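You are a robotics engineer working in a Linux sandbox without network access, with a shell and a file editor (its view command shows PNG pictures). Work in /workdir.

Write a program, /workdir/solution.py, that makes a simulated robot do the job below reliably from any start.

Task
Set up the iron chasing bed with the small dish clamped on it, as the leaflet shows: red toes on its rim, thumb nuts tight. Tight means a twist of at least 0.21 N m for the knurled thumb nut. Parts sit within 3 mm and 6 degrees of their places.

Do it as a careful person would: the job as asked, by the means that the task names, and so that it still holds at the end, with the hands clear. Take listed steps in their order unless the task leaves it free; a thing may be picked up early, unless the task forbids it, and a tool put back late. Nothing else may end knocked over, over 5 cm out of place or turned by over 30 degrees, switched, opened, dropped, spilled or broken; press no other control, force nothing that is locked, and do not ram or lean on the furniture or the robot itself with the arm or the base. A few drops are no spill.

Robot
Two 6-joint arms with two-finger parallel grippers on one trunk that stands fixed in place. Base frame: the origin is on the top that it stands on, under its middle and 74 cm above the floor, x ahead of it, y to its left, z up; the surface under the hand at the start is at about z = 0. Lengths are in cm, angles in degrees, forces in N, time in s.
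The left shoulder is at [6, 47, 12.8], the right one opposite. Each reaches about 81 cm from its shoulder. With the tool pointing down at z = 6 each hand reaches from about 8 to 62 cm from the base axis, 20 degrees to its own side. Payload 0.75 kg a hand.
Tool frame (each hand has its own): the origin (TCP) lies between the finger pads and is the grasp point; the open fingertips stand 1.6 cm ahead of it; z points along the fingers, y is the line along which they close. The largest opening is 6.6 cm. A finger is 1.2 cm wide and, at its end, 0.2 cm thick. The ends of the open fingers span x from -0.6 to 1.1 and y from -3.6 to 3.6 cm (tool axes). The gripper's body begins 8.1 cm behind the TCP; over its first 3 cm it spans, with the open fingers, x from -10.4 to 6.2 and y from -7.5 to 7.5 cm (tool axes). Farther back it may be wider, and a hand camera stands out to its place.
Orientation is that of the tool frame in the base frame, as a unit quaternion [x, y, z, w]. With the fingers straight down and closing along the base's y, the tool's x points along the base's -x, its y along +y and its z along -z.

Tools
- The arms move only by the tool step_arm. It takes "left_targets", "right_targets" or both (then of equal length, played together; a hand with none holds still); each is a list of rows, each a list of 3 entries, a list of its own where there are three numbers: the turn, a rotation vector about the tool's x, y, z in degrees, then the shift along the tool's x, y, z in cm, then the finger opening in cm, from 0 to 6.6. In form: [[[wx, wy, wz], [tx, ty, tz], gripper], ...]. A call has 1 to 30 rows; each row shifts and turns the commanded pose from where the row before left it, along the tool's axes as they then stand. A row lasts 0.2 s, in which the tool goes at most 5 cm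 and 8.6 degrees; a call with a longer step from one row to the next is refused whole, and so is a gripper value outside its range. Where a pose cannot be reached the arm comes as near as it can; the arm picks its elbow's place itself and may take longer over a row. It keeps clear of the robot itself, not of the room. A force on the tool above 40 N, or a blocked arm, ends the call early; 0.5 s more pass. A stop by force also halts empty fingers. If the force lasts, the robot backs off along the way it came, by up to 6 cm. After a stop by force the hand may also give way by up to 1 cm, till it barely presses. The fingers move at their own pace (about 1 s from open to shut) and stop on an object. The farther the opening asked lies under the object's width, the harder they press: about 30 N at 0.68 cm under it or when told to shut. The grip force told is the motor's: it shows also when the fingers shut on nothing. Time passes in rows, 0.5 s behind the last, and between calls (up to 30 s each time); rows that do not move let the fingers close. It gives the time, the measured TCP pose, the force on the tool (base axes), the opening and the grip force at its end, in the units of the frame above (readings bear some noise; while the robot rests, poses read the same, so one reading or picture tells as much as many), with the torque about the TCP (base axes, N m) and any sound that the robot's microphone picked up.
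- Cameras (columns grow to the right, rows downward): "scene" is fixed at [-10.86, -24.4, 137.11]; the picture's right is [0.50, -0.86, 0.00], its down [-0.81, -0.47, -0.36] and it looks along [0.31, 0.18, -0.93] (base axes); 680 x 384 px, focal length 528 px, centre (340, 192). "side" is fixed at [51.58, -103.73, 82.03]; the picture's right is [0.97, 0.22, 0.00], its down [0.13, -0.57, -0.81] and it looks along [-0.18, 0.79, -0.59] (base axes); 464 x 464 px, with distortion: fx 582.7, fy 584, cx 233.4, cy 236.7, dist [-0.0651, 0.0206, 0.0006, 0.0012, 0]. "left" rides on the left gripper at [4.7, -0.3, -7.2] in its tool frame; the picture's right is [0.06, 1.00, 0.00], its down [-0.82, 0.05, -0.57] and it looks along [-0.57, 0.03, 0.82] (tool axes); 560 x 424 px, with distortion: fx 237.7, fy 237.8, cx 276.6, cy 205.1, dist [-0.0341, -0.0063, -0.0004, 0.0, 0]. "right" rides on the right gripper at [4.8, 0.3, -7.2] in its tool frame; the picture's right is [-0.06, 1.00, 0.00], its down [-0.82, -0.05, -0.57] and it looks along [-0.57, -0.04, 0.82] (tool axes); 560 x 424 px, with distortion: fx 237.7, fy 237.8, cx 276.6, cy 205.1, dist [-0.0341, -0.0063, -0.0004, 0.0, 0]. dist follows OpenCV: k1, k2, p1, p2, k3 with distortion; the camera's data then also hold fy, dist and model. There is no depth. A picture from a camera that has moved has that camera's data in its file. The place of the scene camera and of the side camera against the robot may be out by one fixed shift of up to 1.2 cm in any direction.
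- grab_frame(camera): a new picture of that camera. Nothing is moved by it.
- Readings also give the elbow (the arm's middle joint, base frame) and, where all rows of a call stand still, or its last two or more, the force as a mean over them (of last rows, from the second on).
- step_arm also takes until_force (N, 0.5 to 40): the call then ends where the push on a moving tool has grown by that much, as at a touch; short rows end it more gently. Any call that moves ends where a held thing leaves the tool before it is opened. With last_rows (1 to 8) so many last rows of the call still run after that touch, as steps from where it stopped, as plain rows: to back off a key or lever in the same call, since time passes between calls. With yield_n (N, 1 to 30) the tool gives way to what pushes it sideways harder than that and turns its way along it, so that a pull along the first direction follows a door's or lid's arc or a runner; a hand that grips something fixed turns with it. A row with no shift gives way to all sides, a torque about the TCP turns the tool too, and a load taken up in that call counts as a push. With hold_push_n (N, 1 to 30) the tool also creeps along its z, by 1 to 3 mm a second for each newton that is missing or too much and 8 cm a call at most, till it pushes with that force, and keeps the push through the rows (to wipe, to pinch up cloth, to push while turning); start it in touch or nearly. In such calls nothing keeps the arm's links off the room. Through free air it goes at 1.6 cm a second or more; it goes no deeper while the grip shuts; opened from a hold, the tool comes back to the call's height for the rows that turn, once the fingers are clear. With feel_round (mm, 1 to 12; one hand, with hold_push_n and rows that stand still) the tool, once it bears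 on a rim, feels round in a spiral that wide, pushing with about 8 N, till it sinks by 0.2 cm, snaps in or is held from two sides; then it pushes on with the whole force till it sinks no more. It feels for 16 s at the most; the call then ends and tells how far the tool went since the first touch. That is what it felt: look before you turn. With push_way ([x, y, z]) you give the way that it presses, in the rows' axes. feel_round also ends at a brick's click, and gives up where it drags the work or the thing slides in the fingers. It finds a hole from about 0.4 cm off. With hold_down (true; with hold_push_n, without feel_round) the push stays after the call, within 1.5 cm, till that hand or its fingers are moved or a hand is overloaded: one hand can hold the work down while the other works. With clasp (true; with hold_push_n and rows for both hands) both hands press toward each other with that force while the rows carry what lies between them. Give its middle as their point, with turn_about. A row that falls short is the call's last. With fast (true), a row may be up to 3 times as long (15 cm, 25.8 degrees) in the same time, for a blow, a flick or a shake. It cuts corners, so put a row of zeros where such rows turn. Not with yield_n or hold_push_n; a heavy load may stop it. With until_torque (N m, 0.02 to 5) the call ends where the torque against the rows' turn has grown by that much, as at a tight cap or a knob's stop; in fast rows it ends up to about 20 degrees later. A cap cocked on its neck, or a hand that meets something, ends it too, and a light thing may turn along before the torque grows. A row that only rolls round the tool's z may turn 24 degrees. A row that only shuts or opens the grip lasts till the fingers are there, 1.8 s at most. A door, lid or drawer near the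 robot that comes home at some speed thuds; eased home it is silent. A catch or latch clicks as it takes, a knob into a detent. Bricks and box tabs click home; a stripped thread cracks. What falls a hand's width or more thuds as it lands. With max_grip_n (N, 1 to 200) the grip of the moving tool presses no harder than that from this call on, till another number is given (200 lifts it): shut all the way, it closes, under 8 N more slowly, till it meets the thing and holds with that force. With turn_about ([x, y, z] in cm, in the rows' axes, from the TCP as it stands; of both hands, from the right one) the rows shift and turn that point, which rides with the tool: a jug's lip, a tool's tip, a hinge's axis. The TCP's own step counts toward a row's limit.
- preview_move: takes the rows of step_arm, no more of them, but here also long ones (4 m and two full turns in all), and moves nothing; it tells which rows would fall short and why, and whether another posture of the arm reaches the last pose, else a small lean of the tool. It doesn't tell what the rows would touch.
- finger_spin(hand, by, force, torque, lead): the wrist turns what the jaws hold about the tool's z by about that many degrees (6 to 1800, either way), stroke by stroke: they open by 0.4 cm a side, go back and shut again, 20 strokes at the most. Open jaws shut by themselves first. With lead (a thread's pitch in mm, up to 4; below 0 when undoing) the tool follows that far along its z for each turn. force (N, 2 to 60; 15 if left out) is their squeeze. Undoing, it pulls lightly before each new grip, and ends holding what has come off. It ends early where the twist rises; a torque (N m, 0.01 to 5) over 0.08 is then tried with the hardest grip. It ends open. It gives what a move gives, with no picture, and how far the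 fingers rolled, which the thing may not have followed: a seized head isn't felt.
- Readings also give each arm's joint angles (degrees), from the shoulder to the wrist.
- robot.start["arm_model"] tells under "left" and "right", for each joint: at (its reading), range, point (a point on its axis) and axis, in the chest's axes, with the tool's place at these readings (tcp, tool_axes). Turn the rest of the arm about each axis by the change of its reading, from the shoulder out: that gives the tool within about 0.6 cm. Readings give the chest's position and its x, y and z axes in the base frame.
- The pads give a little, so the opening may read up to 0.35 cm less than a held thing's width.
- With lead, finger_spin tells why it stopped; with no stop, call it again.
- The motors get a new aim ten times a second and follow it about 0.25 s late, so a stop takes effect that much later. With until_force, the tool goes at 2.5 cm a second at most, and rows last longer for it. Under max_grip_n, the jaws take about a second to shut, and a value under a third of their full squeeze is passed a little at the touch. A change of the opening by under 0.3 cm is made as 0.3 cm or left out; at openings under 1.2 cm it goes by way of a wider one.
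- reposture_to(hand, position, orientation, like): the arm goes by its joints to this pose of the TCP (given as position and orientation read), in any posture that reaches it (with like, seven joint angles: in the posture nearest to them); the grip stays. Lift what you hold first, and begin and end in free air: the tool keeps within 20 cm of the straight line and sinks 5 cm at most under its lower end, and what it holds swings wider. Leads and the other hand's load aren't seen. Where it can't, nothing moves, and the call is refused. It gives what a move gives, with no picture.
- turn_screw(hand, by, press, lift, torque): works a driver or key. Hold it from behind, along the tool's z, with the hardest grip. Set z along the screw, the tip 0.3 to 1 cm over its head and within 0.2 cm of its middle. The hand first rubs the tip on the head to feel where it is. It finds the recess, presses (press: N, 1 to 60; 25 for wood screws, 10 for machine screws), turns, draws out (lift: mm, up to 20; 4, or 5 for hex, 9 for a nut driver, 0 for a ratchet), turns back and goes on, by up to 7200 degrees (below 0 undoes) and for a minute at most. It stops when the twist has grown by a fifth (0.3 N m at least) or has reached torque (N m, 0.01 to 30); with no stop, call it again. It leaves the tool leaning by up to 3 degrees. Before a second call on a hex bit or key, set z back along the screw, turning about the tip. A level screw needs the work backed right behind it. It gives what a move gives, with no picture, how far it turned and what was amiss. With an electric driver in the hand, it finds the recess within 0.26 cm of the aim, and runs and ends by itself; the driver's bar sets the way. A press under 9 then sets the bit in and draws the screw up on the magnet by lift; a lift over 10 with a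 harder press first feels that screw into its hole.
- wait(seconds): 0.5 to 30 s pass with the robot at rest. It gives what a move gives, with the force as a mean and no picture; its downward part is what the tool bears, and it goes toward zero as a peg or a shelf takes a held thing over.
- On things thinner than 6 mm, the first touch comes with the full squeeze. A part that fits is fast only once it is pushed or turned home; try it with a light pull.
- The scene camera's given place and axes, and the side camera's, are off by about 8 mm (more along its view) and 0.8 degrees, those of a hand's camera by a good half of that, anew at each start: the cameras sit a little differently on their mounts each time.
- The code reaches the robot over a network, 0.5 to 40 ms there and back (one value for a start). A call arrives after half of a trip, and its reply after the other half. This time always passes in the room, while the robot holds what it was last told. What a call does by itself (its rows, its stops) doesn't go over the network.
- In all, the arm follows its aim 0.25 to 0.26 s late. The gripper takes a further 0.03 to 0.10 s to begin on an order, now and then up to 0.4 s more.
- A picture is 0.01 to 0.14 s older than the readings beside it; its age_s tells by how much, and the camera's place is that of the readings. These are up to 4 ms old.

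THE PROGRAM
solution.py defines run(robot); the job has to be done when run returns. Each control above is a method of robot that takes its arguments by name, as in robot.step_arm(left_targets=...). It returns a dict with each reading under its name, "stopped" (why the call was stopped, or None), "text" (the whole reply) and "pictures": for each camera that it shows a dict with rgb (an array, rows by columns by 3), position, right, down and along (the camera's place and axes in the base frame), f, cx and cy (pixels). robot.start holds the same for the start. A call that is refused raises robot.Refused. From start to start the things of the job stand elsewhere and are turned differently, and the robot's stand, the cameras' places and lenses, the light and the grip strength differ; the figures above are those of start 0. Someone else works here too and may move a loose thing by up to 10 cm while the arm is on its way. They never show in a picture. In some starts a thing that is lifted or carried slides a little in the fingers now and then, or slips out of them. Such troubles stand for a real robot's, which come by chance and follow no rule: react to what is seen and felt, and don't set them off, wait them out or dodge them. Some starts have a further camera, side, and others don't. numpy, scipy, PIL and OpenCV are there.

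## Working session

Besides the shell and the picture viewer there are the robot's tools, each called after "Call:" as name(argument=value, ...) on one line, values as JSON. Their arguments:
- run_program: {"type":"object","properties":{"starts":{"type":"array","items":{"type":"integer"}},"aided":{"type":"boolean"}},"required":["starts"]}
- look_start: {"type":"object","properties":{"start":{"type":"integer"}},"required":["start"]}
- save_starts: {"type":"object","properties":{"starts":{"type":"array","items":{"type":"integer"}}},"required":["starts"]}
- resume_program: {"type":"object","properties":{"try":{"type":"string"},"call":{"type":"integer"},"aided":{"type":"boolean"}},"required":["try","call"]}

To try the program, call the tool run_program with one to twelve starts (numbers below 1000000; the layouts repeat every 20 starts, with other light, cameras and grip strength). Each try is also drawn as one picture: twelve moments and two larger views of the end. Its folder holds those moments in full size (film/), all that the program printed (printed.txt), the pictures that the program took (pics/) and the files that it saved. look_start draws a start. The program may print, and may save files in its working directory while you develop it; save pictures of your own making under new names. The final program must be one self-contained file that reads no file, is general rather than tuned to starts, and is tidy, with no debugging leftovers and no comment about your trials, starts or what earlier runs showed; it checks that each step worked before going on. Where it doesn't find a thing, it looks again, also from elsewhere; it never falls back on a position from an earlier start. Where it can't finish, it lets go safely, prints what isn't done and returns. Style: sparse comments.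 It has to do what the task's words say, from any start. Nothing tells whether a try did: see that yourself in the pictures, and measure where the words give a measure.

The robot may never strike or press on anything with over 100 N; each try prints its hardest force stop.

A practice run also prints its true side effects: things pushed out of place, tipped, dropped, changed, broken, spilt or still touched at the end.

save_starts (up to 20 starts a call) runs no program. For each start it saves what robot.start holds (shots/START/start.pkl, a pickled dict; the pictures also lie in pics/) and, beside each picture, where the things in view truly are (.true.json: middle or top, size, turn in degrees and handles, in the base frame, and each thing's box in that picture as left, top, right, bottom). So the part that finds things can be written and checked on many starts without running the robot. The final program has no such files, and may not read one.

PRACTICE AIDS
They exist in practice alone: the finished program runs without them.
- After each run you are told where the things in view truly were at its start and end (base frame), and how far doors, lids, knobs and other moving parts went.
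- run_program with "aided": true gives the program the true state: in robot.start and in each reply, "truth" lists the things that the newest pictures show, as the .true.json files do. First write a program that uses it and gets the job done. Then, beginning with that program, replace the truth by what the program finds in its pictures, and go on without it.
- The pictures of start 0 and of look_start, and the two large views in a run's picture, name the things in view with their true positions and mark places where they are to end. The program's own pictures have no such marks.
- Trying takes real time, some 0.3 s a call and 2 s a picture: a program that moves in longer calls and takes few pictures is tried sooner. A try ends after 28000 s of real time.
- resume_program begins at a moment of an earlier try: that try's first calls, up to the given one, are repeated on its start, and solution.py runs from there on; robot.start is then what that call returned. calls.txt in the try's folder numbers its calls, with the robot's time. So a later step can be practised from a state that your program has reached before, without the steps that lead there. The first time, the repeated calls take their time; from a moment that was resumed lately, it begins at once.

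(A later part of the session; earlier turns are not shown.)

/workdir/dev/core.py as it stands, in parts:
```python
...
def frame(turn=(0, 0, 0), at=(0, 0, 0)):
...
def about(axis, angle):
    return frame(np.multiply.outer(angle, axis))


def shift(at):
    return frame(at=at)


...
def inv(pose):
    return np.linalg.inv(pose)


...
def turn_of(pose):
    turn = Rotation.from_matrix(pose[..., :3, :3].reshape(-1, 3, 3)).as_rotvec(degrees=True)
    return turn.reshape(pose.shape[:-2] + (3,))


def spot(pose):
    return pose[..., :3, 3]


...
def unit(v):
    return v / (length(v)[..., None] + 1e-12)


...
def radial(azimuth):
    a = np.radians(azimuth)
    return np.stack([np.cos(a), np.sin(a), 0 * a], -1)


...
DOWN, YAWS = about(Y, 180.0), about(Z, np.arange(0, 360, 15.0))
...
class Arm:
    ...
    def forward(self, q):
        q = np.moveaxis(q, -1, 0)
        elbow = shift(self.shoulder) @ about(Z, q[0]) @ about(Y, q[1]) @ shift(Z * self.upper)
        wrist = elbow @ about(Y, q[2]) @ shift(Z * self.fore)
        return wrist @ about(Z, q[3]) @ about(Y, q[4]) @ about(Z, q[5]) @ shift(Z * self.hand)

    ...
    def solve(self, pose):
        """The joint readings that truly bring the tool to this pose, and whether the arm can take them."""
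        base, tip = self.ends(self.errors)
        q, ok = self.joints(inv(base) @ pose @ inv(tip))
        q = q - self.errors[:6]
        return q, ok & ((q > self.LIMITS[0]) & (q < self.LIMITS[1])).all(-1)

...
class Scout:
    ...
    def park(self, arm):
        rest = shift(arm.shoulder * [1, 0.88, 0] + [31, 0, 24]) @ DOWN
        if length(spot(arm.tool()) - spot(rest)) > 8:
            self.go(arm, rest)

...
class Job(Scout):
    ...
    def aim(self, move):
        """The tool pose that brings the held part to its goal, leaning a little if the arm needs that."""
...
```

Call:
run_program(starts=[300,301,302,303,304,306,316,317,305,309,313,319], aided=false)

```text
start 300: the program ran to its end; ended at 1767 s after 1028 calls; force stops 0; side effects: none; picture: runs/019_start300/film.png
truly, at the start (base frame, cm): iron chasing bed middle [36.0, 2.5, 4.7], turned -90.0 degrees; round steel stake middle [36.2, -28.8, 1.8], turned -45.0 degrees; wooden backing ring middle [44.5, -18.0, 1.8], turned -90.0 degrees; small scribed dish middle [40.9, 30.8, 2.0], turned -119.0 degrees; clamp pillar middle [18.1, 16.9, 1.8], turned -146.0 degrees; red-toed clamp finger middle [47.6, -29.9, 1.5], turned 161.0 degrees; clamp pillar middle [17.4, -3.4, 0.9], turned 91.0 degrees; red-toed clamp finger middle [43.5, -35.3, 1.5], turned 160.0 degrees; clamp pillar middle [24.3, 31.1, 2.8], turned 25.0 degrees; red-toed clamp finger middle [33.3, -21.3, 1.5], turned 165.0 degrees; knurled thumb nut middle [25.6, -19.1, 1.9], turned 165.0 degrees; knurled thumb nut middle [19.6, -33.5, 0.9], turned 129.0 degrees; knurled thumb nut middle [26.4, -24.4, 1.9], turned 82.0 degrees; beige felt board middle [36.0, 2.5, 0.5], turned -90.0 degrees; leaflet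 middle [62.8, 4.0, 13.3], turned -91.0 degrees
truly, at the end (base frame, cm): iron chasing bed middle [36.0, 2.5, 4.7], turned -90.0 degrees; round steel stake middle [36.1, 2.6, 3.6], turned -16.0 degrees; wooden backing ring middle [36.1, 2.5, 3.6], turned -24.0 degrees; small scribed dish middle [36.1, 2.5, 5.4], turned -118.0 degrees; clamp pillar middle [44.5, 2.5, 4.6], turned -96.0 degrees; red-toed clamp finger middle [31.5, 10.3, 6.9], turned 120.0 degrees; clamp pillar middle [31.8, -4.8, 4.6], turned -144.0 degrees; red-toed clamp finger middle [31.6, -5.2, 6.9], turned -120.0 degrees; clamp pillar middle [31.9, 9.8, 4.6], turned 7.0 degrees; red-toed clamp finger middle [45.0, 2.6, 6.9], turned -3.0 degrees; knurled thumb nut middle [31.8, 9.8, 8.2], turned -105.0 degrees; knurled thumb nut middle [31.8, -4.8, 8.2], turned 117.0 degrees; knurled thumb nut middle [44.5, 2.5, 8.2], turned 128.0 degrees
the pillar is no longer where it was
the right arm was held up: stopped in row 9 (right hand): the held thing left the tool; the commanded pose is now the measured one
The dish is clamped on the bed.

start 301: the program ran to its end; ended at 1370 s after 791 calls; force stops 0; side effects: none; picture: runs/019_start301/film.png
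truly, at the start (base frame, cm): iron chasing bed middle [31.0, 2.5, 4.7], turned -90.0 degrees; round steel stake middle [27.3, -34.1, 1.8], turned -51.0 degrees; wooden backing ring middle [42.6, -18.4, 1.8], turned 83.0 degrees; small scribed dish middle [41.2, 33.4, 2.0], turned 83.0 degrees; clamp pillar middle [10.9, 17.3, 1.8], turned -95.0 degrees; red-toed clamp finger middle [28.5, -15.5, 1.5], turned -180.0 degrees; clamp pillar middle [25.6, 29.7, 2.8], turned -80.0 degrees; red-toed clamp finger middle [30.8, -23.1, 1.5], turned 58.0 degrees; clamp pillar middle [13.9, 30.6, 1.8], turned 78.0 degrees; red-toed clamp finger middle [38.1, -34.5, 1.5], turned 115.0 degrees; knurled thumb nut middle [12.0, -32.3, 0.9], turned 59.0 degrees; knurled thumb nut middle [13.7, -5.9, 0.9], turned -29.0 degrees; knurled thumb nut middle [13.4, -17.7, 0.9], turned 40.0 degrees; beige felt board middle [31.0, 2.5, 0.5], turned -90.0 degrees; leaflet middle [58.5, 2.5, 13.3], turned -90.0 degrees
truly, at the end (base frame, cm): iron chasing bed middle [31.0, 2.5, 4.7], turned -90.0 degrees; round steel stake middle [31.0, 2.5, 3.6], turned -26.0 degrees; wooden backing ring middle [31.0, 2.6, 3.6], turned 110.0 degrees; small scribed dish middle [31.0, 2.5, 5.4], turned 50.0 degrees; clamp pillar middle [26.8, 9.7, 4.6], turned -83.0 degrees; red-toed clamp finger middle [39.9, 2.4, 6.9], turned 0.0 degrees; clamp pillar middle [39.5, 2.4, 4.6], turned -53.0 degrees; red-toed clamp finger middle [26.5, 10.2, 6.9], turned 120.0 degrees; clamp pillar middle [26.7, -4.8, 4.6], turned -178.0 degrees; red-toed clamp finger middle [26.5, -5.2, 6.9], turned -120.0 degrees; knurled thumb nut middle [26.7, -4.8, 8.2], turned -113.0 degrees; knurled thumb nut middle [39.4,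 2.5, 8.2], turned -77.0 degrees; knurled thumb nut middle [26.8, 9.8, 8.2], turned 149.0 degrees
the thumb nut is no longer where it was
the right arm was held up: stopped in row 7 (right hand): the held thing left the tool; the commanded pose is now the measured one
The dish is clamped on the bed.

start 302: the program ran to its end; ended at 1565 s after 912 calls; force stops 0; side effects: none; picture: runs/019_start302/film.png
truly, at the start (base frame, cm): iron chasing bed middle [31.0, 2.5, 4.7], turned -90.0 degrees; round steel stake middle [42.6, -36.5, 1.5], turned 67.0 degrees; wooden backing ring middle [39.5, -18.0, 1.8], turned -90.0 degrees; small scribed dish middle [27.3, 32.2, 2.0], turned -100.0 degrees; clamp pillar middle [14.4, 11.7, 1.8], turned 155.0 degrees; red-toed clamp finger middle [27.4, -20.0, 1.5], turned 163.0 degrees; clamp pillar middle [12.5, -1.6, 0.9], turned 94.0 degrees; red-toed clamp finger middle [46.9, -29.4, 0.9], turned -90.0 degrees; clamp pillar middle [14.6, 25.9, 1.8], turned 95.0 degrees; red-toed clamp finger middle [32.5, -29.0, 1.5], turned 88.0 degrees; knurled thumb nut middle [19.7, -22.6, 1.9], turned 105.0 degrees; knurled thumb nut middle [18.1, -36.9, 1.3], turned 179.0 degrees; knurled thumb nut middle [12.8, -15.5, 0.9], turned 62.0 degrees; beige felt board middle [31.0, 2.5, 0.5], turned -90.0 degrees; leaflet middle [57.9, 4.0, 13.3], turned -90.0 degrees
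truly, at the end (base frame, cm): iron chasing bed middle [31.0, 2.6, 4.7], turned -90.0 degrees; wooden backing ring middle [31.0, 2.5, 3.6], turned -69.0 degrees; small scribed dish middle [30.9, 2.5, 5.4], turned -143.0 degrees; clamp pillar middle [39.5, 2.5, 4.6], turned -140.0 degrees; red-toed clamp finger middle [40.0, 2.6, 6.9], turned 0.0 degrees; clamp pillar middle [26.8, -4.7, 4.6], turned 81.0 degrees; red-toed clamp finger middle [26.5, -5.1, 6.9], turned -121.0 degrees; clamp pillar middle [26.8, 9.8, 4.6], turned 109.0 degrees; red-toed clamp finger middle [26.5, 10.4, 6.9], turned 119.0 degrees; knurled thumb nut middle [39.5, 2.6, 8.2], turned 28.0 degrees; knurled thumb nut middle [26.8, -4.7, 8.2], turned -144.0 degrees; knurled thumb nut middle [26.8, 9.9, 8.2], turned 27.0 degrees
the right arm would run into the robot
the right arm would run into the robot
the right arm was held up: stopped in row 7 (right hand): the held thing left the tool; the commanded pose is now the measured one
the right arm was held up: out of reach
The dish is clamped on the bed.

start 303: the program ran to its end; ended at 1420 s after 811 calls; force stops 0; side effects: none; picture: runs/019_start303/film.png
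truly, at the start (base frame, cm): iron chasing bed middle [36.4, 7.5, 4.7], turned -90.0 degrees; round steel stake middle [45.2, -22.5, 1.8], turned 135.0 degrees; wooden backing ring middle [44.9, -13.0, 1.8], turned -90.0 degrees; small scribed dish middle [39.4, 41.2, 2.0], turned 175.0 degrees; clamp pillar middle [18.5, 26.7, 0.9], turned -90.0 degrees; red-toed clamp finger middle [34.4, -17.3, 1.5], turned -132.0 degrees; clamp pillar middle [19.2, 14.4, 0.9], turned 85.0 degrees; red-toed clamp finger middle [39.6, -29.7, 1.5], turned -137.0 degrees; clamp pillar middle [30.6, 30.0, 2.8], turned 104.0 degrees; red-toed clamp finger middle [33.8, -23.5, 1.5], turned 180.0 degrees; knurled thumb nut middle [16.6, -8.9, 0.9], turned 21.0 degrees; knurled thumb nut middle [18.9, -28.6, 0.9], turned -170.0 degrees; knurled thumb nut middle [26.6, -29.7, 1.9], turned 88.0 degrees; beige felt board middle [36.4, 7.5, 0.5], turned -90.0 degrees; leaflet middle [64.3, 7.1, 13.3], turned -90.0 degrees
truly, at the end (base frame, cm): iron chasing bed middle [36.4, 7.4, 4.7], turned -90.0 degrees; round steel stake middle [36.5, 7.4, 3.6], turned 162.0 degrees; wooden backing ring middle [36.6, 7.4, 3.6], turned 56.0 degrees; small scribed dish middle [36.6, 7.4, 5.4], turned 133.0 degrees; clamp pillar middle [32.2, 0.2, 4.6], turned 171.0 degrees; red-toed clamp finger middle [45.4, 7.4, 6.9], turned 0.0 degrees; clamp pillar middle [32.2, 14.7, 4.6], turned -20.0 degrees; red-toed clamp finger middle [31.8, -0.4, 6.9], turned -120.0 degrees; clamp pillar middle [44.9, 7.3, 4.6], turned 127.0 degrees; red-toed clamp finger middle [32.0, 15.2, 6.9], turned 120.0 degrees; knurled thumb nut middle [44.9, 7.4, 8.2], turned 56.0 degrees; knurled thumb nut middle [32.2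, 0.1, 8.2], turned 152.0 degrees; knurled thumb nut middle [32.2, 14.7, 8.2], turned 131.0 degrees; beige felt board middle [36.4, 7.4, 0.5], turned -90.0 degrees
the pillar is no longer where it was
The dish is clamped on the bed.

start 304: the program ran to its end; ended at 1343 s after 763 calls; force stops 0; side effects: none; picture: runs/019_start304/film.png
truly, at the start (base frame, cm): iron chasing bed middle [36.0, 7.5, 4.7], turned -88.0 degrees; round steel stake middle [34.8, -8.9, 1.8], turned 83.0 degrees; wooden backing ring middle [45.1, -12.7, 1.8], turned -88.0 degrees; small scribed dish middle [41.7, 37.5, 2.0], turned -72.0 degrees; clamp pillar middle [19.5, 4.3, 1.8], turned 140.0 degrees; red-toed clamp finger middle [35.1, -25.0, 1.5], turned 11.0 degrees; clamp pillar middle [20.1, 41.8, 2.8], turned -63.0 degrees; red-toed clamp finger middle [46.0, -22.3, 1.5], turned -161.0 degrees; clamp pillar middle [21.0, 23.6, 2.8], turned 133.0 degrees; red-toed clamp finger middle [39.2, -29.3, 1.5], turned 17.0 degrees; knurled thumb nut middle [27.1, -30.7, 1.9], turned -8.0 degrees; knurled thumb nut middle [26.0, -12.3, 1.9], turned -72.0 degrees; knurled thumb nut middle [17.1, -20.7, 0.9], turned -108.0 degrees; beige felt board middle [36.0, 7.5, 0.5], turned -88.0 degrees; leaflet middle [64.7, 3.8, 13.3], turned -90.0 degrees
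truly, at the end (base frame, cm): iron chasing bed middle [35.9, 7.5, 4.7], turned -88.0 degrees; round steel stake middle [35.9, 7.5, 3.6], turned 76.0 degrees; wooden backing ring middle [35.9, 7.6, 3.6], turned 70.0 degrees; small scribed dish middle [36.0, 7.3, 5.4], turned -94.0 degrees; clamp pillar middle [44.4, 7.7, 4.6], turned -164.0 degrees; red-toed clamp finger middle [31.2, 15.1, 6.9], turned 122.0 degrees; clamp pillar middle [32.0, 0.0, 4.6], turned 159.0 degrees; red-toed clamp finger middle [44.9, 7.7, 6.9], turned 2.0 degrees; clamp pillar middle [31.5, 14.6, 4.6], turned 141.0 degrees; red-toed clamp finger middle [31.6, -0.4, 6.9], turned -118.0 degrees; knurled thumb nut middle [31.9, 0.0, 8.2], turned 106.0 degrees; knurled thumb nut middle [44.4, 7.7, 8.2], turned -60.0 degrees; knurled thumb nut middle [31.5, 14.7, 8.2], turned -167.0 degrees; beige felt board middle [35.9, 7.5, 0.5], turned -88.0 degrees
The dish is clamped on the bed.

start 306: the program ran to its end; ended at 1525 s after 883 calls; force stops 0; side effects: none; picture: runs/019_start306/film.png
truly, at the start (base frame, cm): iron chasing bed middle [36.3, 10.0, 4.7], turned -91.0 degrees; round steel stake middle [49.3, -21.3, 1.8], turned 128.0 degrees; wooden backing ring middle [44.3, -10.7, 1.8], turned -91.0 degrees; small scribed dish middle [42.9, 44.6, 2.0], turned 112.0 degrees; clamp pillar middle [30.1, 46.3, 2.8], turned -42.0 degrees; red-toed clamp finger middle [35.1, -13.6, 1.5], turned -53.0 degrees; clamp pillar middle [22.5, 45.0, 2.8], turned 5.0 degrees; red-toed clamp finger middle [37.0, -26.0, 1.5], turned -165.0 degrees; clamp pillar middle [26.0, 43.9, 2.8], turned -92.0 degrees; red-toed clamp finger middle [41.9, -19.1, 1.5],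 turned 167.0 degrees; knurled thumb nut middle [20.0, 4.4, 1.0], turned 68.0 degrees; knurled thumb nut middle [25.2, -27.2, 1.9], turned -179.0 degrees; knurled thumb nut middle [27.4, -21.1, 1.9], turned -91.0 degrees; beige felt board middle [36.3, 10.0, 0.5], turned -91.0 degrees; leaflet middle [64.5, 5.1, 13.3], turned -90.0 degrees
truly, at the end (base frame, cm): iron chasing bed middle [36.3, 10.0, 4.7], turned -91.0 degrees; round steel stake middle [36.3, 10.0, 3.6], turned -167.0 degrees; wooden backing ring middle [36.3, 10.0, 3.6], turned 23.0 degrees; small scribed dish middle [36.4, 10.0, 5.4], turned 91.0 degrees; clamp pillar middle [32.2, 17.4, 4.6], turned -83.0 degrees; red-toed clamp finger middle [45.2, 9.8, 6.9], turned -1.0 degrees; clamp pillar middle [31.8, 2.7, 4.6], turned -86.0 degrees; red-toed clamp finger middle [31.5, 2.4, 6.9], turned -118.0 degrees; clamp pillar middle [44.8, 9.8, 4.6], turned -74.0 degrees; red-toed clamp finger middle [31.9, 17.8, 6.9], turned 118.0 degrees; knurled thumb nut middle [44.7, 9.8, 8.2], turned 27.0 degrees; knurled thumb nut middle [31.9, 2.8, 8.2], turned -178.0 degrees; knurled thumb nut middle [32.2, 17.4, 8.2], turned -90.0 degrees; beige felt board middle [36.3, 10.0, 0.5], turned -91.0 degrees
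the ring has moved
the dish does not sit right
The dish is clamped on the bed.

start 316: the program ran to its end; ended at 1482 s after 852 calls; force stops 0; side effects: none; picture: runs/019_start316/film.png
truly, at the start (base frame, cm): iron chasing bed middle [36.0, 7.5, 4.7], turned -90.0 degrees; round steel stake middle [50.6, -21.9, 1.8], turned 34.0 degrees; wooden backing ring middle [44.5, -13.0, 1.8], turned -90.0 degrees; small scribed dish middle [42.1, 38.3, 2.0], turned -50.0 degrees; clamp pillar middle [24.8, 33.1, 2.8], turned 131.0 degrees; red-toed clamp finger middle [37.1, -11.4, 1.5], turned -86.0 degrees; clamp pillar middle [29.2, 37.3, 2.8], turned 76.0 degrees; red-toed clamp finger middle [40.3, -31.8, 0.5], turned -1.0 degrees; clamp pillar middle [19.5, 12.9, 1.8], turned -44.0 degrees; red-toed clamp finger middle [36.1, -25.8, 1.5], turned -88.0 degrees; knurled thumb nut middle [25.9, -21.2, 1.9], turned 66.0 degrees; knurled thumb nut middle [19.3, 4.8, 1.3], turned 73.0 degrees; knurled thumb nut middle [23.8, -27.4, 1.9], turned 31.0 degrees; beige felt board middle [36.0, 7.5, 0.5], turned -90.0 degrees; leaflet middle [64.3, 6.5, 13.3], turned -92.0 degrees
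truly, at the end (base frame, cm): iron chasing bed middle [36.1, 7.5, 4.7], turned -90.0 degrees; wooden backing ring middle [36.2, 7.5, 3.6], turned 65.0 degrees; small scribed dish middle [36.2, 7.4, 5.4], turned -91.0 degrees; clamp pillar middle [32.0, 14.8, 4.6], turned 121.0 degrees; red-toed clamp finger middle [45.1, 7.4, 6.9], turned 0.0 degrees; clamp pillar middle [31.9, 0.1, 4.6], turned 7.0 degrees; red-toed clamp finger middle [31.7, -0.3, 6.9], turned -120.0 degrees; clamp pillar middle [44.6, 7.4, 4.6], turned 8.0 degrees; red-toed clamp finger middle [31.6, 15.2, 6.9], turned 119.0 degrees; knurled thumb nut middle [31.9, 14.8, 8.2], turned 103.0 degrees; knurled thumb nut middle [44.6, 7.4, 8.2], turned -61.0 degrees; knurled thumb nut middle [31.9, 0.1, 8.2], turned 21.0 degrees; beige felt board middle [36.1, 7.5, 0.5], turned -90.0 degrees
the ring has moved
the left arm cannot reach that far
the left arm cannot reach that far
the left arm cannot reach that far
The dish is clamped on the bed.

start 317: the program ran to its end; ended at 1425 s after 830 calls; force stops 0; side effects: none; picture: runs/019_start317/film.png
truly, at the start (base frame, cm): iron chasing bed middle [37.6, 8.5, 4.7], turned 5.0 degrees; round steel stake middle [48.4, -31.2, 1.5], turned -23.0 degrees; wooden backing ring middle [44.5, -13.0, 1.8], turned -90.0 degrees; small scribed dish middle [42.3, 35.7, 2.0], turned 138.0 degrees; clamp pillar middle [27.1, 42.1, 2.8], turned 122.0 degrees; red-toed clamp finger middle [32.6, -11.3, 1.5], turned -5.0 degrees; clamp pillar middle [22.3, 30.0, 2.8], turned 72.0 degrees; red-toed clamp finger middle [36.8, -23.2, 1.5], turned 32.0 degrees; clamp pillar middle [22.3, 43.6, 2.8], turned 83.0 degrees; red-toed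 clamp finger middle [36.3, -30.1, 1.5], turned 115.0 degrees; knurled thumb nut middle [20.0, 1.5, 1.0], turned -170.0 degrees; knurled thumb nut middle [18.1, -9.0, 0.9], turned -26.0 degrees; knurled thumb nut middle [17.0, -15.6, 0.9], turned -46.0 degrees; beige felt board middle [36.0, 7.5, 0.5], turned -90.0 degrees; leaflet middle [63.5, 7.5, 13.3], turned -90.0 degrees
truly, at the end (base frame, cm): iron chasing bed middle [37.5, 8.5, 4.7], turned 5.0 degrees; round steel stake middle [37.6, 8.6, 3.6], turned 112.0 degrees; wooden backing ring middle [37.7, 8.5, 3.6], turned 61.0 degrees; small scribed dish middle [37.6, 8.5, 5.4], turned 107.0 degrees; clamp pillar middle [36.9, 16.9, 4.6], turned 81.0 degrees; red-toed clamp finger middle [45.6, 4.7, 6.9], turned -23.0 degrees; clamp pillar middle [45.2, 4.9, 4.6], turned 148.0 degrees; red-toed clamp finger middle [36.8, 17.4, 6.9], turned 94.0 degrees; clamp pillar middle [30.6, 3.7, 4.6], turned 115.0 degrees; red-toed clamp finger middle [30.1, 3.3, 6.9], turned -149.0 degrees; knurled thumb nut middle [45.2, 4.9, 8.2], turned -119.0 degrees; knurled thumb nut middle [36.9, 16.9, 8.2], turned -17.0 degrees; knurled thumb nut middle [30.6, 3.7, 8.2], turned -58.0 degrees; beige felt board middle [36.0, 7.5, 0.5], turned -90.0 degrees
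The dish is clamped on the bed.

start 305: the program ran to its end; ended at 1262 s after 718 calls; force stops 0; side effects: none; picture: runs/019_start305/film.png
truly, at the start (base frame, cm): iron chasing bed middle [31.5, 5.7, 4.7], turned -90.0 degrees; round steel stake middle [45.2, -33.1, 1.5], turned 43.0 degrees; wooden backing ring middle [39.7, -13.5, 1.8], turned 14.0 degrees; small scribed dish middle [37.0, 29.7, 2.0], turned -90.0 degrees; clamp pillar middle [12.9, 22.1, 1.8], turned 164.0 degrees; red-toed clamp finger middle [28.9, -12.3, 1.5], turned -180.0 degrees; clamp pillar middle [10.7, 17.7, 1.8], turned -79.0 degrees; red-toed clamp finger middle [31.4, -30.5, 1.5], turned -62.0 degrees; clamp pillar middle [23.3, 41.0, 2.8], turned -81.0 degrees; red-toed clamp finger middle [28.3, -22.7, 1.5], turned 123.0 degrees; knurled thumb nut middle [12.7, -14.3, 0.9], turned -57.0 degrees; knurled thumb nut middle [15.4, -2.7, 1.0], turned -26.0 degrees; knurled thumb nut middle [11.9, 2.5, 0.9], turned 168.0 degrees; beige felt board middle [31.5, 5.7, 0.5], turned -90.0 degrees; leaflet middle [58.2, 1.0, 13.3], turned -91.0 degrees
truly, at the end (base frame, cm): iron chasing bed middle [31.5, 5.7, 4.7], turned -90.0 degrees; round steel stake middle [31.6, 5.7, 3.6], turned -167.0 degrees; wooden backing ring middle [31.5, 5.7, 3.6], turned -16.0 degrees; small scribed dish middle [31.7, 5.8, 5.4], turned -144.0 degrees; clamp pillar middle [27.4, 13.0, 4.6], turned -171.0 degrees; red-toed clamp finger middle [40.6, 5.7, 6.9], turned 0.0 degrees; clamp pillar middle [40.0, 5.6, 4.6], turned -17.0 degrees; red-toed clamp finger middle [27.1, -2.1, 6.9], turned -120.0 degrees; clamp pillar middle [27.3, -1.6, 4.6], turned -174.0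 degrees; red-toed clamp finger middle [27.1, 13.4, 6.9], turned 121.0 degrees; knurled thumb nut middle [27.3, -1.6, 8.2], turned -149.0 degrees; knurled thumb nut middle [40.0, 5.7, 8.2], turned -110.0 degrees; knurled thumb nut middle [27.3, 13.0, 8.2], turned 78.0 degrees; beige felt board middle [31.5, 5.7, 0.5], turned -90.0 degrees
The dish is clamped on the bed.

start 309: the program ran to its end; ended at 1363 s after 784 calls; force stops 0; side effects: none; picture: runs/019_start309/film.png
truly, at the start (base frame, cm): iron chasing bed middle [31.6, 10.0, 4.7], turned -98.0 degrees; round steel stake middle [47.1, -28.2, 1.4], turned 107.0 degrees; wooden backing ring middle [39.5, -18.0, 1.8], turned -90.0 degrees; small scribed dish middle [40.7, 33.2, 2.0], turned -96.0 degrees; clamp pillar middle [15.0, 15.8, 1.8], turned -96.0 degrees; red-toed clamp finger middle [28.4, -15.5, 1.5], turned 180.0 degrees; clamp pillar middle [12.4, 10.3, 1.8], turned 174.0 degrees; red-toed clamp finger middle [27.1, -20.0, 1.5], turned -14.0 degrees; clamp pillar middle [17.9, 39.1, 2.8], turned 5.0 degrees; red-toed clamp finger middle [35.6, -33.1, 1.5], turned 17.0 degrees; knurled thumb nut middle [10.5, -17.2, 0.9], turned -5.0 degrees; knurled thumb nut middle [19.5, -30.8, 1.9], turned 162.0 degrees; knurled thumb nut middle [14.4, -35.3, 0.9], turned 112.0 degrees; beige felt board middle [31.0, 2.5, 0.5], turned -90.0 degrees; leaflet middle [59.0, 0.5, 13.3], turned -93.0 degrees
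truly, at the end (base frame, cm): iron chasing bed middle [31.6, 10.1, 4.7], turned -98.0 degrees; round steel stake middle [31.6, 10.1, 3.6], turned 162.0 degrees; wooden backing ring middle [31.6, 10.1, 3.6], turned 83.0 degrees; small scribed dish middle [31.7, 10.1, 5.4], turned -70.0 degrees; clamp pillar middle [39.9, 8.9, 4.6], turned -46.0 degrees; red-toed clamp finger middle [28.1, 18.3, 6.9], turned 112.0 degrees; clamp pillar middle [28.3, 17.9, 4.6], turned -165.0 degrees; red-toed clamp finger middle [40.5, 8.9, 6.9], turned -8.0 degrees; red-toed clamp finger middle [26.0, 3.0, 6.9], turned -128.0 degrees; knurled thumb nut middle [39.9, 8.9, 8.2], turned 19.0 degrees; knurled thumb nut middle [28.4, 17.9, 8.2], turned 155.0 degrees; knurled thumb nut middle [26.4, 3.4, 8.2], turned 120.0 degrees
the ring has moved
The dish is clamped on the bed.

start 313: the program ran to its end; ended at 415 s after 299 calls; force stops 0; side effects: none; picture: runs/019_start313/film.png
truly, at the start (base frame, cm): iron chasing bed middle [29.0, 12.3, 4.7], turned 86.0 degrees; round steel stake middle [36.2, -19.3, 1.8], turned 33.0 degrees; wooden backing ring middle [38.8, -10.4, 1.8], turned -92.0 degrees; small scribed dish middle [36.0, 39.4, 2.0], turned -164.0 degrees; clamp pillar middle [19.0, 32.7, 2.8], turned -12.0 degrees; red-toed clamp finger middle [29.3, -13.2, 1.5], turned -45.0 degrees; clamp pillar middle [23.6, 38.0, 2.8], turned -152.0 degrees; red-toed clamp finger middle [30.5, -28.6, 1.1], turned 140.0 degrees; clamp pillar middle [18.1, 44.1, 2.8], turned -56.0 degrees; red-toed clamp finger middle [38.0, -28.3, 1.3], turned 55.0 degrees; knurled thumb nut middle [17.8, -26.4, 1.9], turned -17.0 degrees; knurled thumb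 nut middle [10.9, -8.5, 0.9], turned -148.0 degrees; knurled thumb nut middle [13.2, -18.4, 0.9], turned -175.0 degrees; beige felt board middle [30.9, 10.4, 0.5], turned -92.0 degrees; leaflet middle [59.3, 8.1, 13.3], turned -90.0 degrees
truly, at the end (base frame, cm): iron chasing bed middle [29.0, 12.3, 4.7], turned 86.0 degrees; round steel stake middle [29.0, 12.4, 3.6], turned 35.0 degrees; wooden backing ring middle [28.9, 12.4, 3.6], turned 141.0 degrees; small scribed dish middle [36.0, 39.4, 2.0], turned -164.0 degrees; clamp pillar middle [33.8, 19.2, 4.6], turned -58.0 degrees; red-toed clamp finger middle [29.3, -13.2, 1.5], turned -45.0 degrees; clamp pillar middle [20.6, 12.9, 4.6], turned -145.0 degrees; red-toed clamp finger middle [30.5, -28.6, 1.1], turned 140.0 degrees; clamp pillar middle [18.3, 43.9, 2.8], turned -54.0 degrees; red-toed clamp finger middle [38.0, -28.4, 1.3], turned 55.0 degrees; knurled thumb nut middle [17.8, -26.4, 1.9], turned -17.0 degrees; knurled thumb nut middle [10.9, -8.5, 0.9], turned -148.0 degrees; knurled thumb nut middle [13.2, -18.4, 0.9], turned -175.0 degrees; beige felt board middle [30.9, 10.4, 0.5], turned -92.0 degrees; leaflet middle [59.3, 8.1, 13.3], turned -90.0 degrees
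the left arm was held up: out of reach
the left arm would run into the robot
the left arm would run into the robot
the left arm would run into the robot
the left arm would run into the robot
the left arm would run into the robot
the left arm would run into the robot
the left arm would run into the robot
the left arm would run into the robot
Giving up: a pillar could not be put in place
Giving up: the left arm would run into the robot
Not done: pillar, dish, clamp finger, clamp finger, clamp finger, thumb nut, thumb nut, thumb nut

start 319: the program ran to its end; ended at 1424 s after 823 calls; force stops 0; side effects: none; picture: runs/019_start319/film.png
truly, at the start (base frame, cm): iron chasing bed middle [31.0, 2.5, 4.7], turned -90.0 degrees; round steel stake middle [34.9, -35.3, 1.8], turned -104.0 degrees; wooden backing ring middle [39.5, -18.0, 1.8], turned -90.0 degrees; small scribed dish middle [37.5, 34.7, 2.0], turned -180.0 degrees; clamp pillar middle [13.0, -4.3, 1.8], turned -28.0 degrees; red-toed clamp finger middle [27.9, -35.7, 1.4], turned 116.0 degrees; clamp pillar middle [16.7, 27.5, 2.8], turned -157.0 degrees; red-toed clamp finger middle [29.8, -27.8, 1.5], turned -104.0 degrees; clamp pillar middle [25.9, 36.4, 2.8], turned 100.0 degrees; red-toed clamp finger middle [27.3, -15.4, 1.5], turned -169.0 degrees; knurled thumb nut middle [16.7, -33.4, 1.9], turned -44.0 degrees; knurled thumb nut middle [13.9, -27.7, 0.9], turned 123.0 degrees; knurled thumb nut middle [14.9, -11.1, 1.0], turned 92.0 degrees; beige felt board middle [31.0, 2.5, 0.5], turned -90.0 degrees; leaflet middle [57.6, -2.3, 13.3], turned -90.0 degrees
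truly, at the end (base frame, cm): iron chasing bed middle [31.0, 2.6, 4.7], turned -90.0 degrees; round steel stake middle [31.0, 2.6, 3.6], turned -73.0 degrees; wooden backing ring middle [31.0, 2.5, 3.6], turned -70.0 degrees; small scribed dish middle [30.9, 2.5, 5.4], turned 111.0 degrees; clamp pillar middle [39.5, 2.6, 4.6], turned 6.0 degrees; red-toed clamp finger middle [26.5, -5.1, 6.9], turned -120.0 degrees; clamp pillar middle [26.8, 9.9, 4.6], turned 18.0 degrees; red-toed clamp finger middle [26.5, 10.4, 6.9], turned 120.0 degrees; clamp pillar middle [26.7, -4.7, 4.6], turned 51.0 degrees; red-toed clamp finger middle [40.1, 2.7, 6.9], turned 0.0 degrees; knurled thumb nut middle [26.8, -4.7, 8.2], turned -72.0 degrees; knurled thumb nut middle [26.8, 9.9, 8.2], turned -66.0 degrees; knurled thumb nut middle [39.4, 2.6, 8.2], turned 174.0 degrees
the right arm was held up: stopped in row 6 (right hand): the held thing left the tool; the commanded pose is now the measured one
the left arm was held up: stopped in row 6 (left hand): the held thing left the tool; the commanded pose is now the measured one
The dish is clamped on the bed.
```

```bash
cd /workdir; cmp dev/core.py solution.py && echo same; ls runs/019_start313; tail -70 runs/019_start313/calls.txt | cut -c1-260
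```

```text
same
calls.txt
film
film.png
pics
printed.txt
solution.py
230 367.5 s preview_move
231 371.4 s step_arm
232 371.5 s grab_frame
233 371.5 s preview_move
234 374.3 s step_arm
235 374.3 s grab_frame
236 375.1 s preview_move
237 377.8 s step_arm
238 377.9 s grab_frame
239 380.0 s step_arm
240 382.0 s step_arm
241 383.3 s step_arm
242 384.7 s step_arm
243 386.4 s step_arm
244 388.6 s step_arm
245 388.8 s preview_move
246 389.2 s preview_move
247 390.0 s step_arm
248 390.8 s reposture_to
249 391.9 s step_arm
250 392.0 s preview_move
251 392.1 s preview_move
252 392.1 s preview_move
253 392.2 s preview_move
254 393.4 s step_arm
255 393.4 s preview_move
256 393.5 s preview_move
257 393.6 s preview_move
258 393.6 s preview_move
259 394.8 s step_arm
260 394.8 s preview_move
261 394.9 s preview_move
262 395.0 s preview_move
263 395.0 s preview_move
264 396.2 s step_arm
265 396.2 s preview_move
266 396.3 s preview_move
267 396.4 s preview_move
268 396.4 s preview_move
269 397.6 s step_arm
270 397.7 s preview_move
271 397.7 s preview_move
272 397.8 s preview_move
273 397.9 s preview_move
274 399.0 s step_arm
275 399.1 s preview_move
276 399.1 s preview_move
277 399.2 s preview_move
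278 399.3 s preview_move
279 400.4 s step_arm
280 400.5 s preview_move
281 400.5 s preview_move
282 400.6 s preview_move
283 400.7 s preview_move
284 401.8 s step_arm
285 401.9 s preview_move
286 401.9 s preview_move
287 402.0 s preview_move
288 402.1 s preview_move
289 403.2 s step_arm
290 403.3 s preview_move
291 403.4 s preview_move
292 403.4 s preview_move
293 403.5 s preview_move
294 405.6 s step_arm
295 407.6 s step_arm
296 409.6 s step_arm
297 411.9 s step_arm
298 412.0 s preview_move
299 414.9 s step_arm
```

View /workdir/runs/019_start313/film.png

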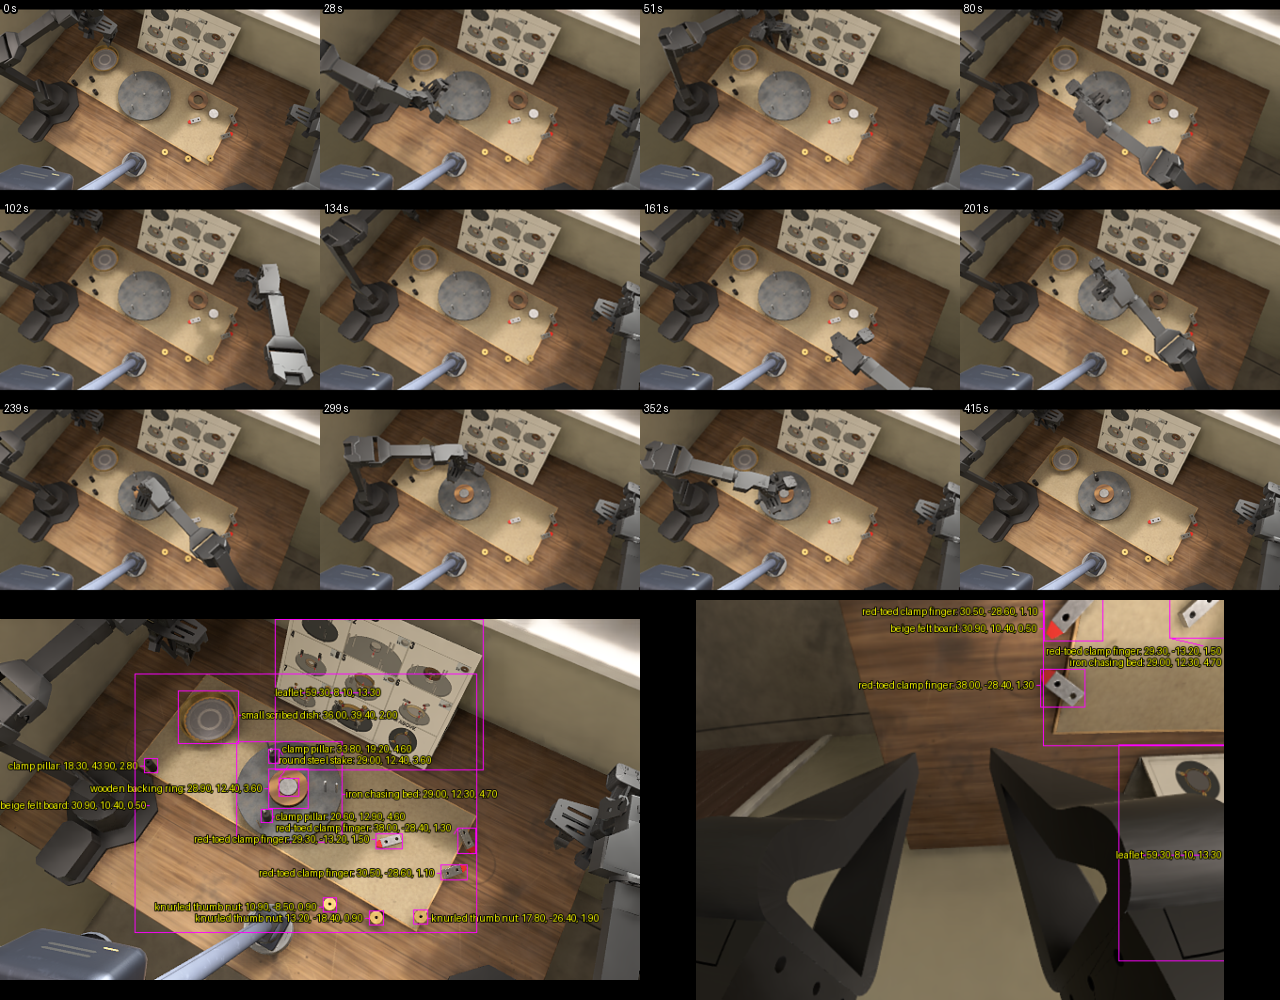

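```bash
cd /workdir; cp solution.py dev/old/final_v2.py; cat dev/core.py > solution.py; cat >> solution.py <<'EOF'


def run(robot):
    np.set_printoptions(precision=1, suppress=True, linewidth=190)
    s = robot.start
    print([l[:260] for l in s["text"].split("\n") if not l.startswith(("right", "chest"))])
    R = Rotation.from_quat(s["left_orientation"]).as_matrix()
    out = unit((np.array(s["left_position"]) - [6, 47, 0]) * [1, 1, 0])
    print("axes", R.T, "out", out)
    for name, v in (("up", Z), ("up+out.3", Z + .3 * out), ("up+out.7", Z + .7 * out), ("up+out1.5", Z + 1.5 * out), ("out", out), ("in", -out)):
        t = robot.preview_move(left_targets=[[[0, 0, 0], (R.T @ v * 0.5).tolist(), 0]] * 30)["text"]
        print(name, t[:420].replace("\n", " / "))
EOF
```

```text
(no output)
```

Call:
resume_program(try="019_start313", call=247)

```text
start 313: the program ran to its end; ended at 390 s after 6 calls; force stops 0; side effects: cb pillar2 is still touched; picture: runs/020_start313/film.png
truly, at the start (base frame, cm): iron chasing bed middle [29.0, 12.3, 4.7], turned 86.0 degrees; round steel stake middle [36.2, -19.3, 1.8], turned 33.0 degrees; wooden backing ring middle [38.8, -10.4, 1.8], turned -92.0 degrees; small scribed dish middle [36.0, 39.4, 2.0], turned -164.0 degrees; clamp pillar middle [19.0, 32.7, 2.8], turned -12.0 degrees; red-toed clamp finger middle [29.3, -13.2, 1.5], turned -45.0 degrees; clamp pillar middle [23.6, 38.0, 2.8], turned -152.0 degrees; red-toed clamp finger middle [30.5, -28.6, 1.1], turned 140.0 degrees; clamp pillar middle [18.1, 44.1, 2.8], turned -56.0 degrees; red-toed clamp finger middle [38.0, -28.3, 1.3], turned 55.0 degrees; knurled thumb nut middle [17.8, -26.4, 1.9], turned -17.0 degrees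; knurled thumb nut middle [10.9, -8.5, 0.9], turned -148.0 degrees; knurled thumb nut middle [13.2, -18.4, 0.9], turned -175.0 degrees; beige felt board middle [30.9, 10.4, 0.5], turned -92.0 degrees; leaflet middle [59.3, 8.1, 13.3], turned -90.0 degrees
truly, at the end (base frame, cm): iron chasing bed middle [29.0, 12.3, 4.7], turned 86.0 degrees; round steel stake middle [29.0, 12.4, 3.6], turned 35.0 degrees; wooden backing ring middle [28.9, 12.3, 3.6], turned 141.0 degrees; small scribed dish middle [36.0, 39.4, 2.0], turned -164.0 degrees; clamp pillar middle [33.8, 19.2, 4.6], turned -58.0 degrees; red-toed clamp finger middle [29.3, -13.2, 1.5], turned -45.0 degrees; clamp pillar middle [20.6, 12.9, 4.6], turned -145.0 degrees; red-toed clamp finger middle [30.5, -28.6, 1.1], turned 140.0 degrees; clamp pillar middle [18.1, 43.7, 5.5], turned -55.0 degrees; red-toed clamp finger middle [38.0, -28.4, 1.3], turned 55.0 degrees; knurled thumb nut middle [17.8, -26.4, 1.9], turned -17.0 degrees; knurled thumb nut middle [10.9, -8.5, 0.9], turned -148.0 degrees; knurled thumb nut middle [13.2, -18.4, 0.9], turned -175.0 degrees; beige felt board middle [30.9, 10.4, 0.5], turned -92.0 degrees
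['clock: 390.0', 'left_position: [18.6, 43.6, 6.53]', 'left_orientation: [0.137, 0.959, 0.042, -0.243]', 'left_force: [1.0, 0.1, -0.1]', 'left_moment: [0.04, 0.01, -0.06]', 'left_opening: 1.92', 'left_finger_force: 28.5', 'left_joint angles: [16.2, -11.9, 0.0, 142.0, -0.8, 78.4, 0.3]', 'left_elbow: [5.59, 47.1, 43.4]', "left hand out of reach, approached as far as the arm can: row 1 (row 1: the arm would meet the robot's body; short by 0.4 cm and 1.0 degrees)", "left joints allow a turn about the tool's z of: [0.0, -20.0]"]
axes [[-0.8  0.2  0.5]
 [ 0.3  1.   0. ]
 [-0.5  0.1 -0.9]] out [ 1.  -0.3  0. ]
up every row is in reach
up+out.3 every row is in reach
up+out.7 every row is in reach
up+out1.5 every row is in reach
out every row is in reach
in left hand would fall short: row 1, 2, 3, 4, 5, 6, 7, 8, 9, 10, 11, 12, 13, 14, 15, 16, 17, 18, 19, 20, 21, 22, 23, 24, 25, 26, 27, 28, 29, 30 (row 1: the arm would meet the robot's body; short by 0.5 cm and 0.0 degrees; no clear posture reaches the last pose from here)
```

```bash
cd /workdir; cat dev/core.py > solution.py; cat >> solution.py <<'EOF'


def run(robot):
    import pickle
    job = Job(robot); rng = np.random.default_rng(1); out = []
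    for arm in job.arms:
        job.park(arm)
    for i in range(1500):
        arm = job.arms[i % 2]; s = np.sign(arm.shoulder[1])
        near_base = i % 4 < 2
        while True:
            if near_base:
                away = radial(-s * rng.uniform(-25, 80)); p = arm.shoulder * [1, 1, 0] + away * 24
            else:
                away = radial(s * rng.uniform(-35, 75)); p = away * 22
            p = p + Z * rng.choice([rng.uniform(1, 6), rng.uniform(1, 26)])
            lean = rng.uniform(0, 50) * radial(rng.uniform(0, 360))
            T = shift(p) @ frame(lean) @ about(Z, rng.uniform(0, 360)) @ DOWN
            poses = shift(-np.arange(29)[:, None] * 0.6 * away) @ T
            q, ok = arm.solve(poses)
            if ok[:16].all() and abs(q[0, 5]) < 150 and abs(q[0, 3]) < 100:
                break
        grip = float(rng.choice([2.0, 3.8, 6.6]))
        lead = arm.forward(arm.q + np.linspace(0, 1, 5)[1:-1, None] * (q[0] - arm.q))
        allp = np.vstack([arm.aim[None], lead, poses[:27]])
        rows = [[turn_of(st).tolist(), spot(st).tolist(), grip] for st in inv(allp[:-1]) @ allp[1:]]
        try:
            text = robot.preview_move(**{arm.side + "_targets": rows})["text"]
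        except robot.Refused as e:
            text = "REFUSED " + str(e)
        out.append(dict(side=arm.side, base=near_base, poses=poses[:27], grip=grip, text=text))
    pickle.dump(out, open("map.pkl", "wb"))
    print(len(out), sum("REFUSED" in o["text"] for o in out))
EOF
```

```text
(no output)
```

Call:
run_program(starts=[0], aided=true)

```text
start 0: the program ran to its end; ended at 20 s after 1506 calls; force stops 0; side effects: none; picture: runs/021_start0/film.png
truly, at the start (base frame, cm): iron chasing bed middle [36.0, 2.5, 4.7], turned -90.0 degrees; round steel stake middle [36.2, -28.8, 1.8], turned -45.0 degrees; wooden backing ring middle [44.5, -18.0, 1.8], turned -90.0 degrees; small scribed dish middle [40.9, 30.8, 2.0], turned -119.0 degrees; clamp pillar middle [18.1, 16.9, 1.8], turned -146.0 degrees; red-toed clamp finger middle [47.6, -29.9, 1.5], turned 161.0 degrees; clamp pillar middle [17.4, -3.4, 0.9], turned 91.0 degrees; red-toed clamp finger middle [43.5, -35.3, 1.5], turned 160.0 degrees; clamp pillar middle [24.3, 31.1, 2.8], turned 25.0 degrees; red-toed clamp finger middle [33.3, -21.3, 1.5], turned 165.0 degrees; knurled thumb nut middle [25.6, -19.1, 1.9], turned 165.0 degrees; knurled thumb nut middle [19.6, -33.5, 0.9], turned 129.0 degrees; knurled thumb nut middle [26.4, -24.4, 1.9], turned 82.0 degrees; beige felt board middle [36.0, 2.5, 0.5], turned -90.0 degrees; leaflet middle [62.8, 4.0, 13.3], turned -91.0 degrees
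truly, at the end (base frame, cm): iron chasing bed middle [36.0, 2.5, 4.7], turned -90.0 degrees; round steel stake middle [36.2, -28.8, 1.8], turned -45.0 degrees; wooden backing ring middle [44.5, -18.0, 1.8], turned -90.0 degrees; small scribed dish middle [40.9, 30.8, 2.0], turned -119.0 degrees; clamp pillar middle [18.1, 16.9, 1.8], turned -146.0 degrees; red-toed clamp finger middle [47.6, -29.9, 1.5], turned 161.0 degrees; clamp pillar middle [17.4, -3.4, 0.9], turned 91.0 degrees; red-toed clamp finger middle [43.5, -35.3, 1.5], turned 160.0 degrees; clamp pillar middle [24.3, 31.1, 2.8], turned 25.0 degrees; red-toed clamp finger middle [33.3, -21.3, 1.5], turned 165.0 degrees; knurled thumb nut middle [25.6, -19.1, 1.9], turned 165.0 degrees; knurled thumb nut middle [19.6, -33.5, 0.9], turned 129.0 degrees; knurled thumb nut middle [26.4, -24.4, 1.9], turned 82.0 degrees
1500 0
```

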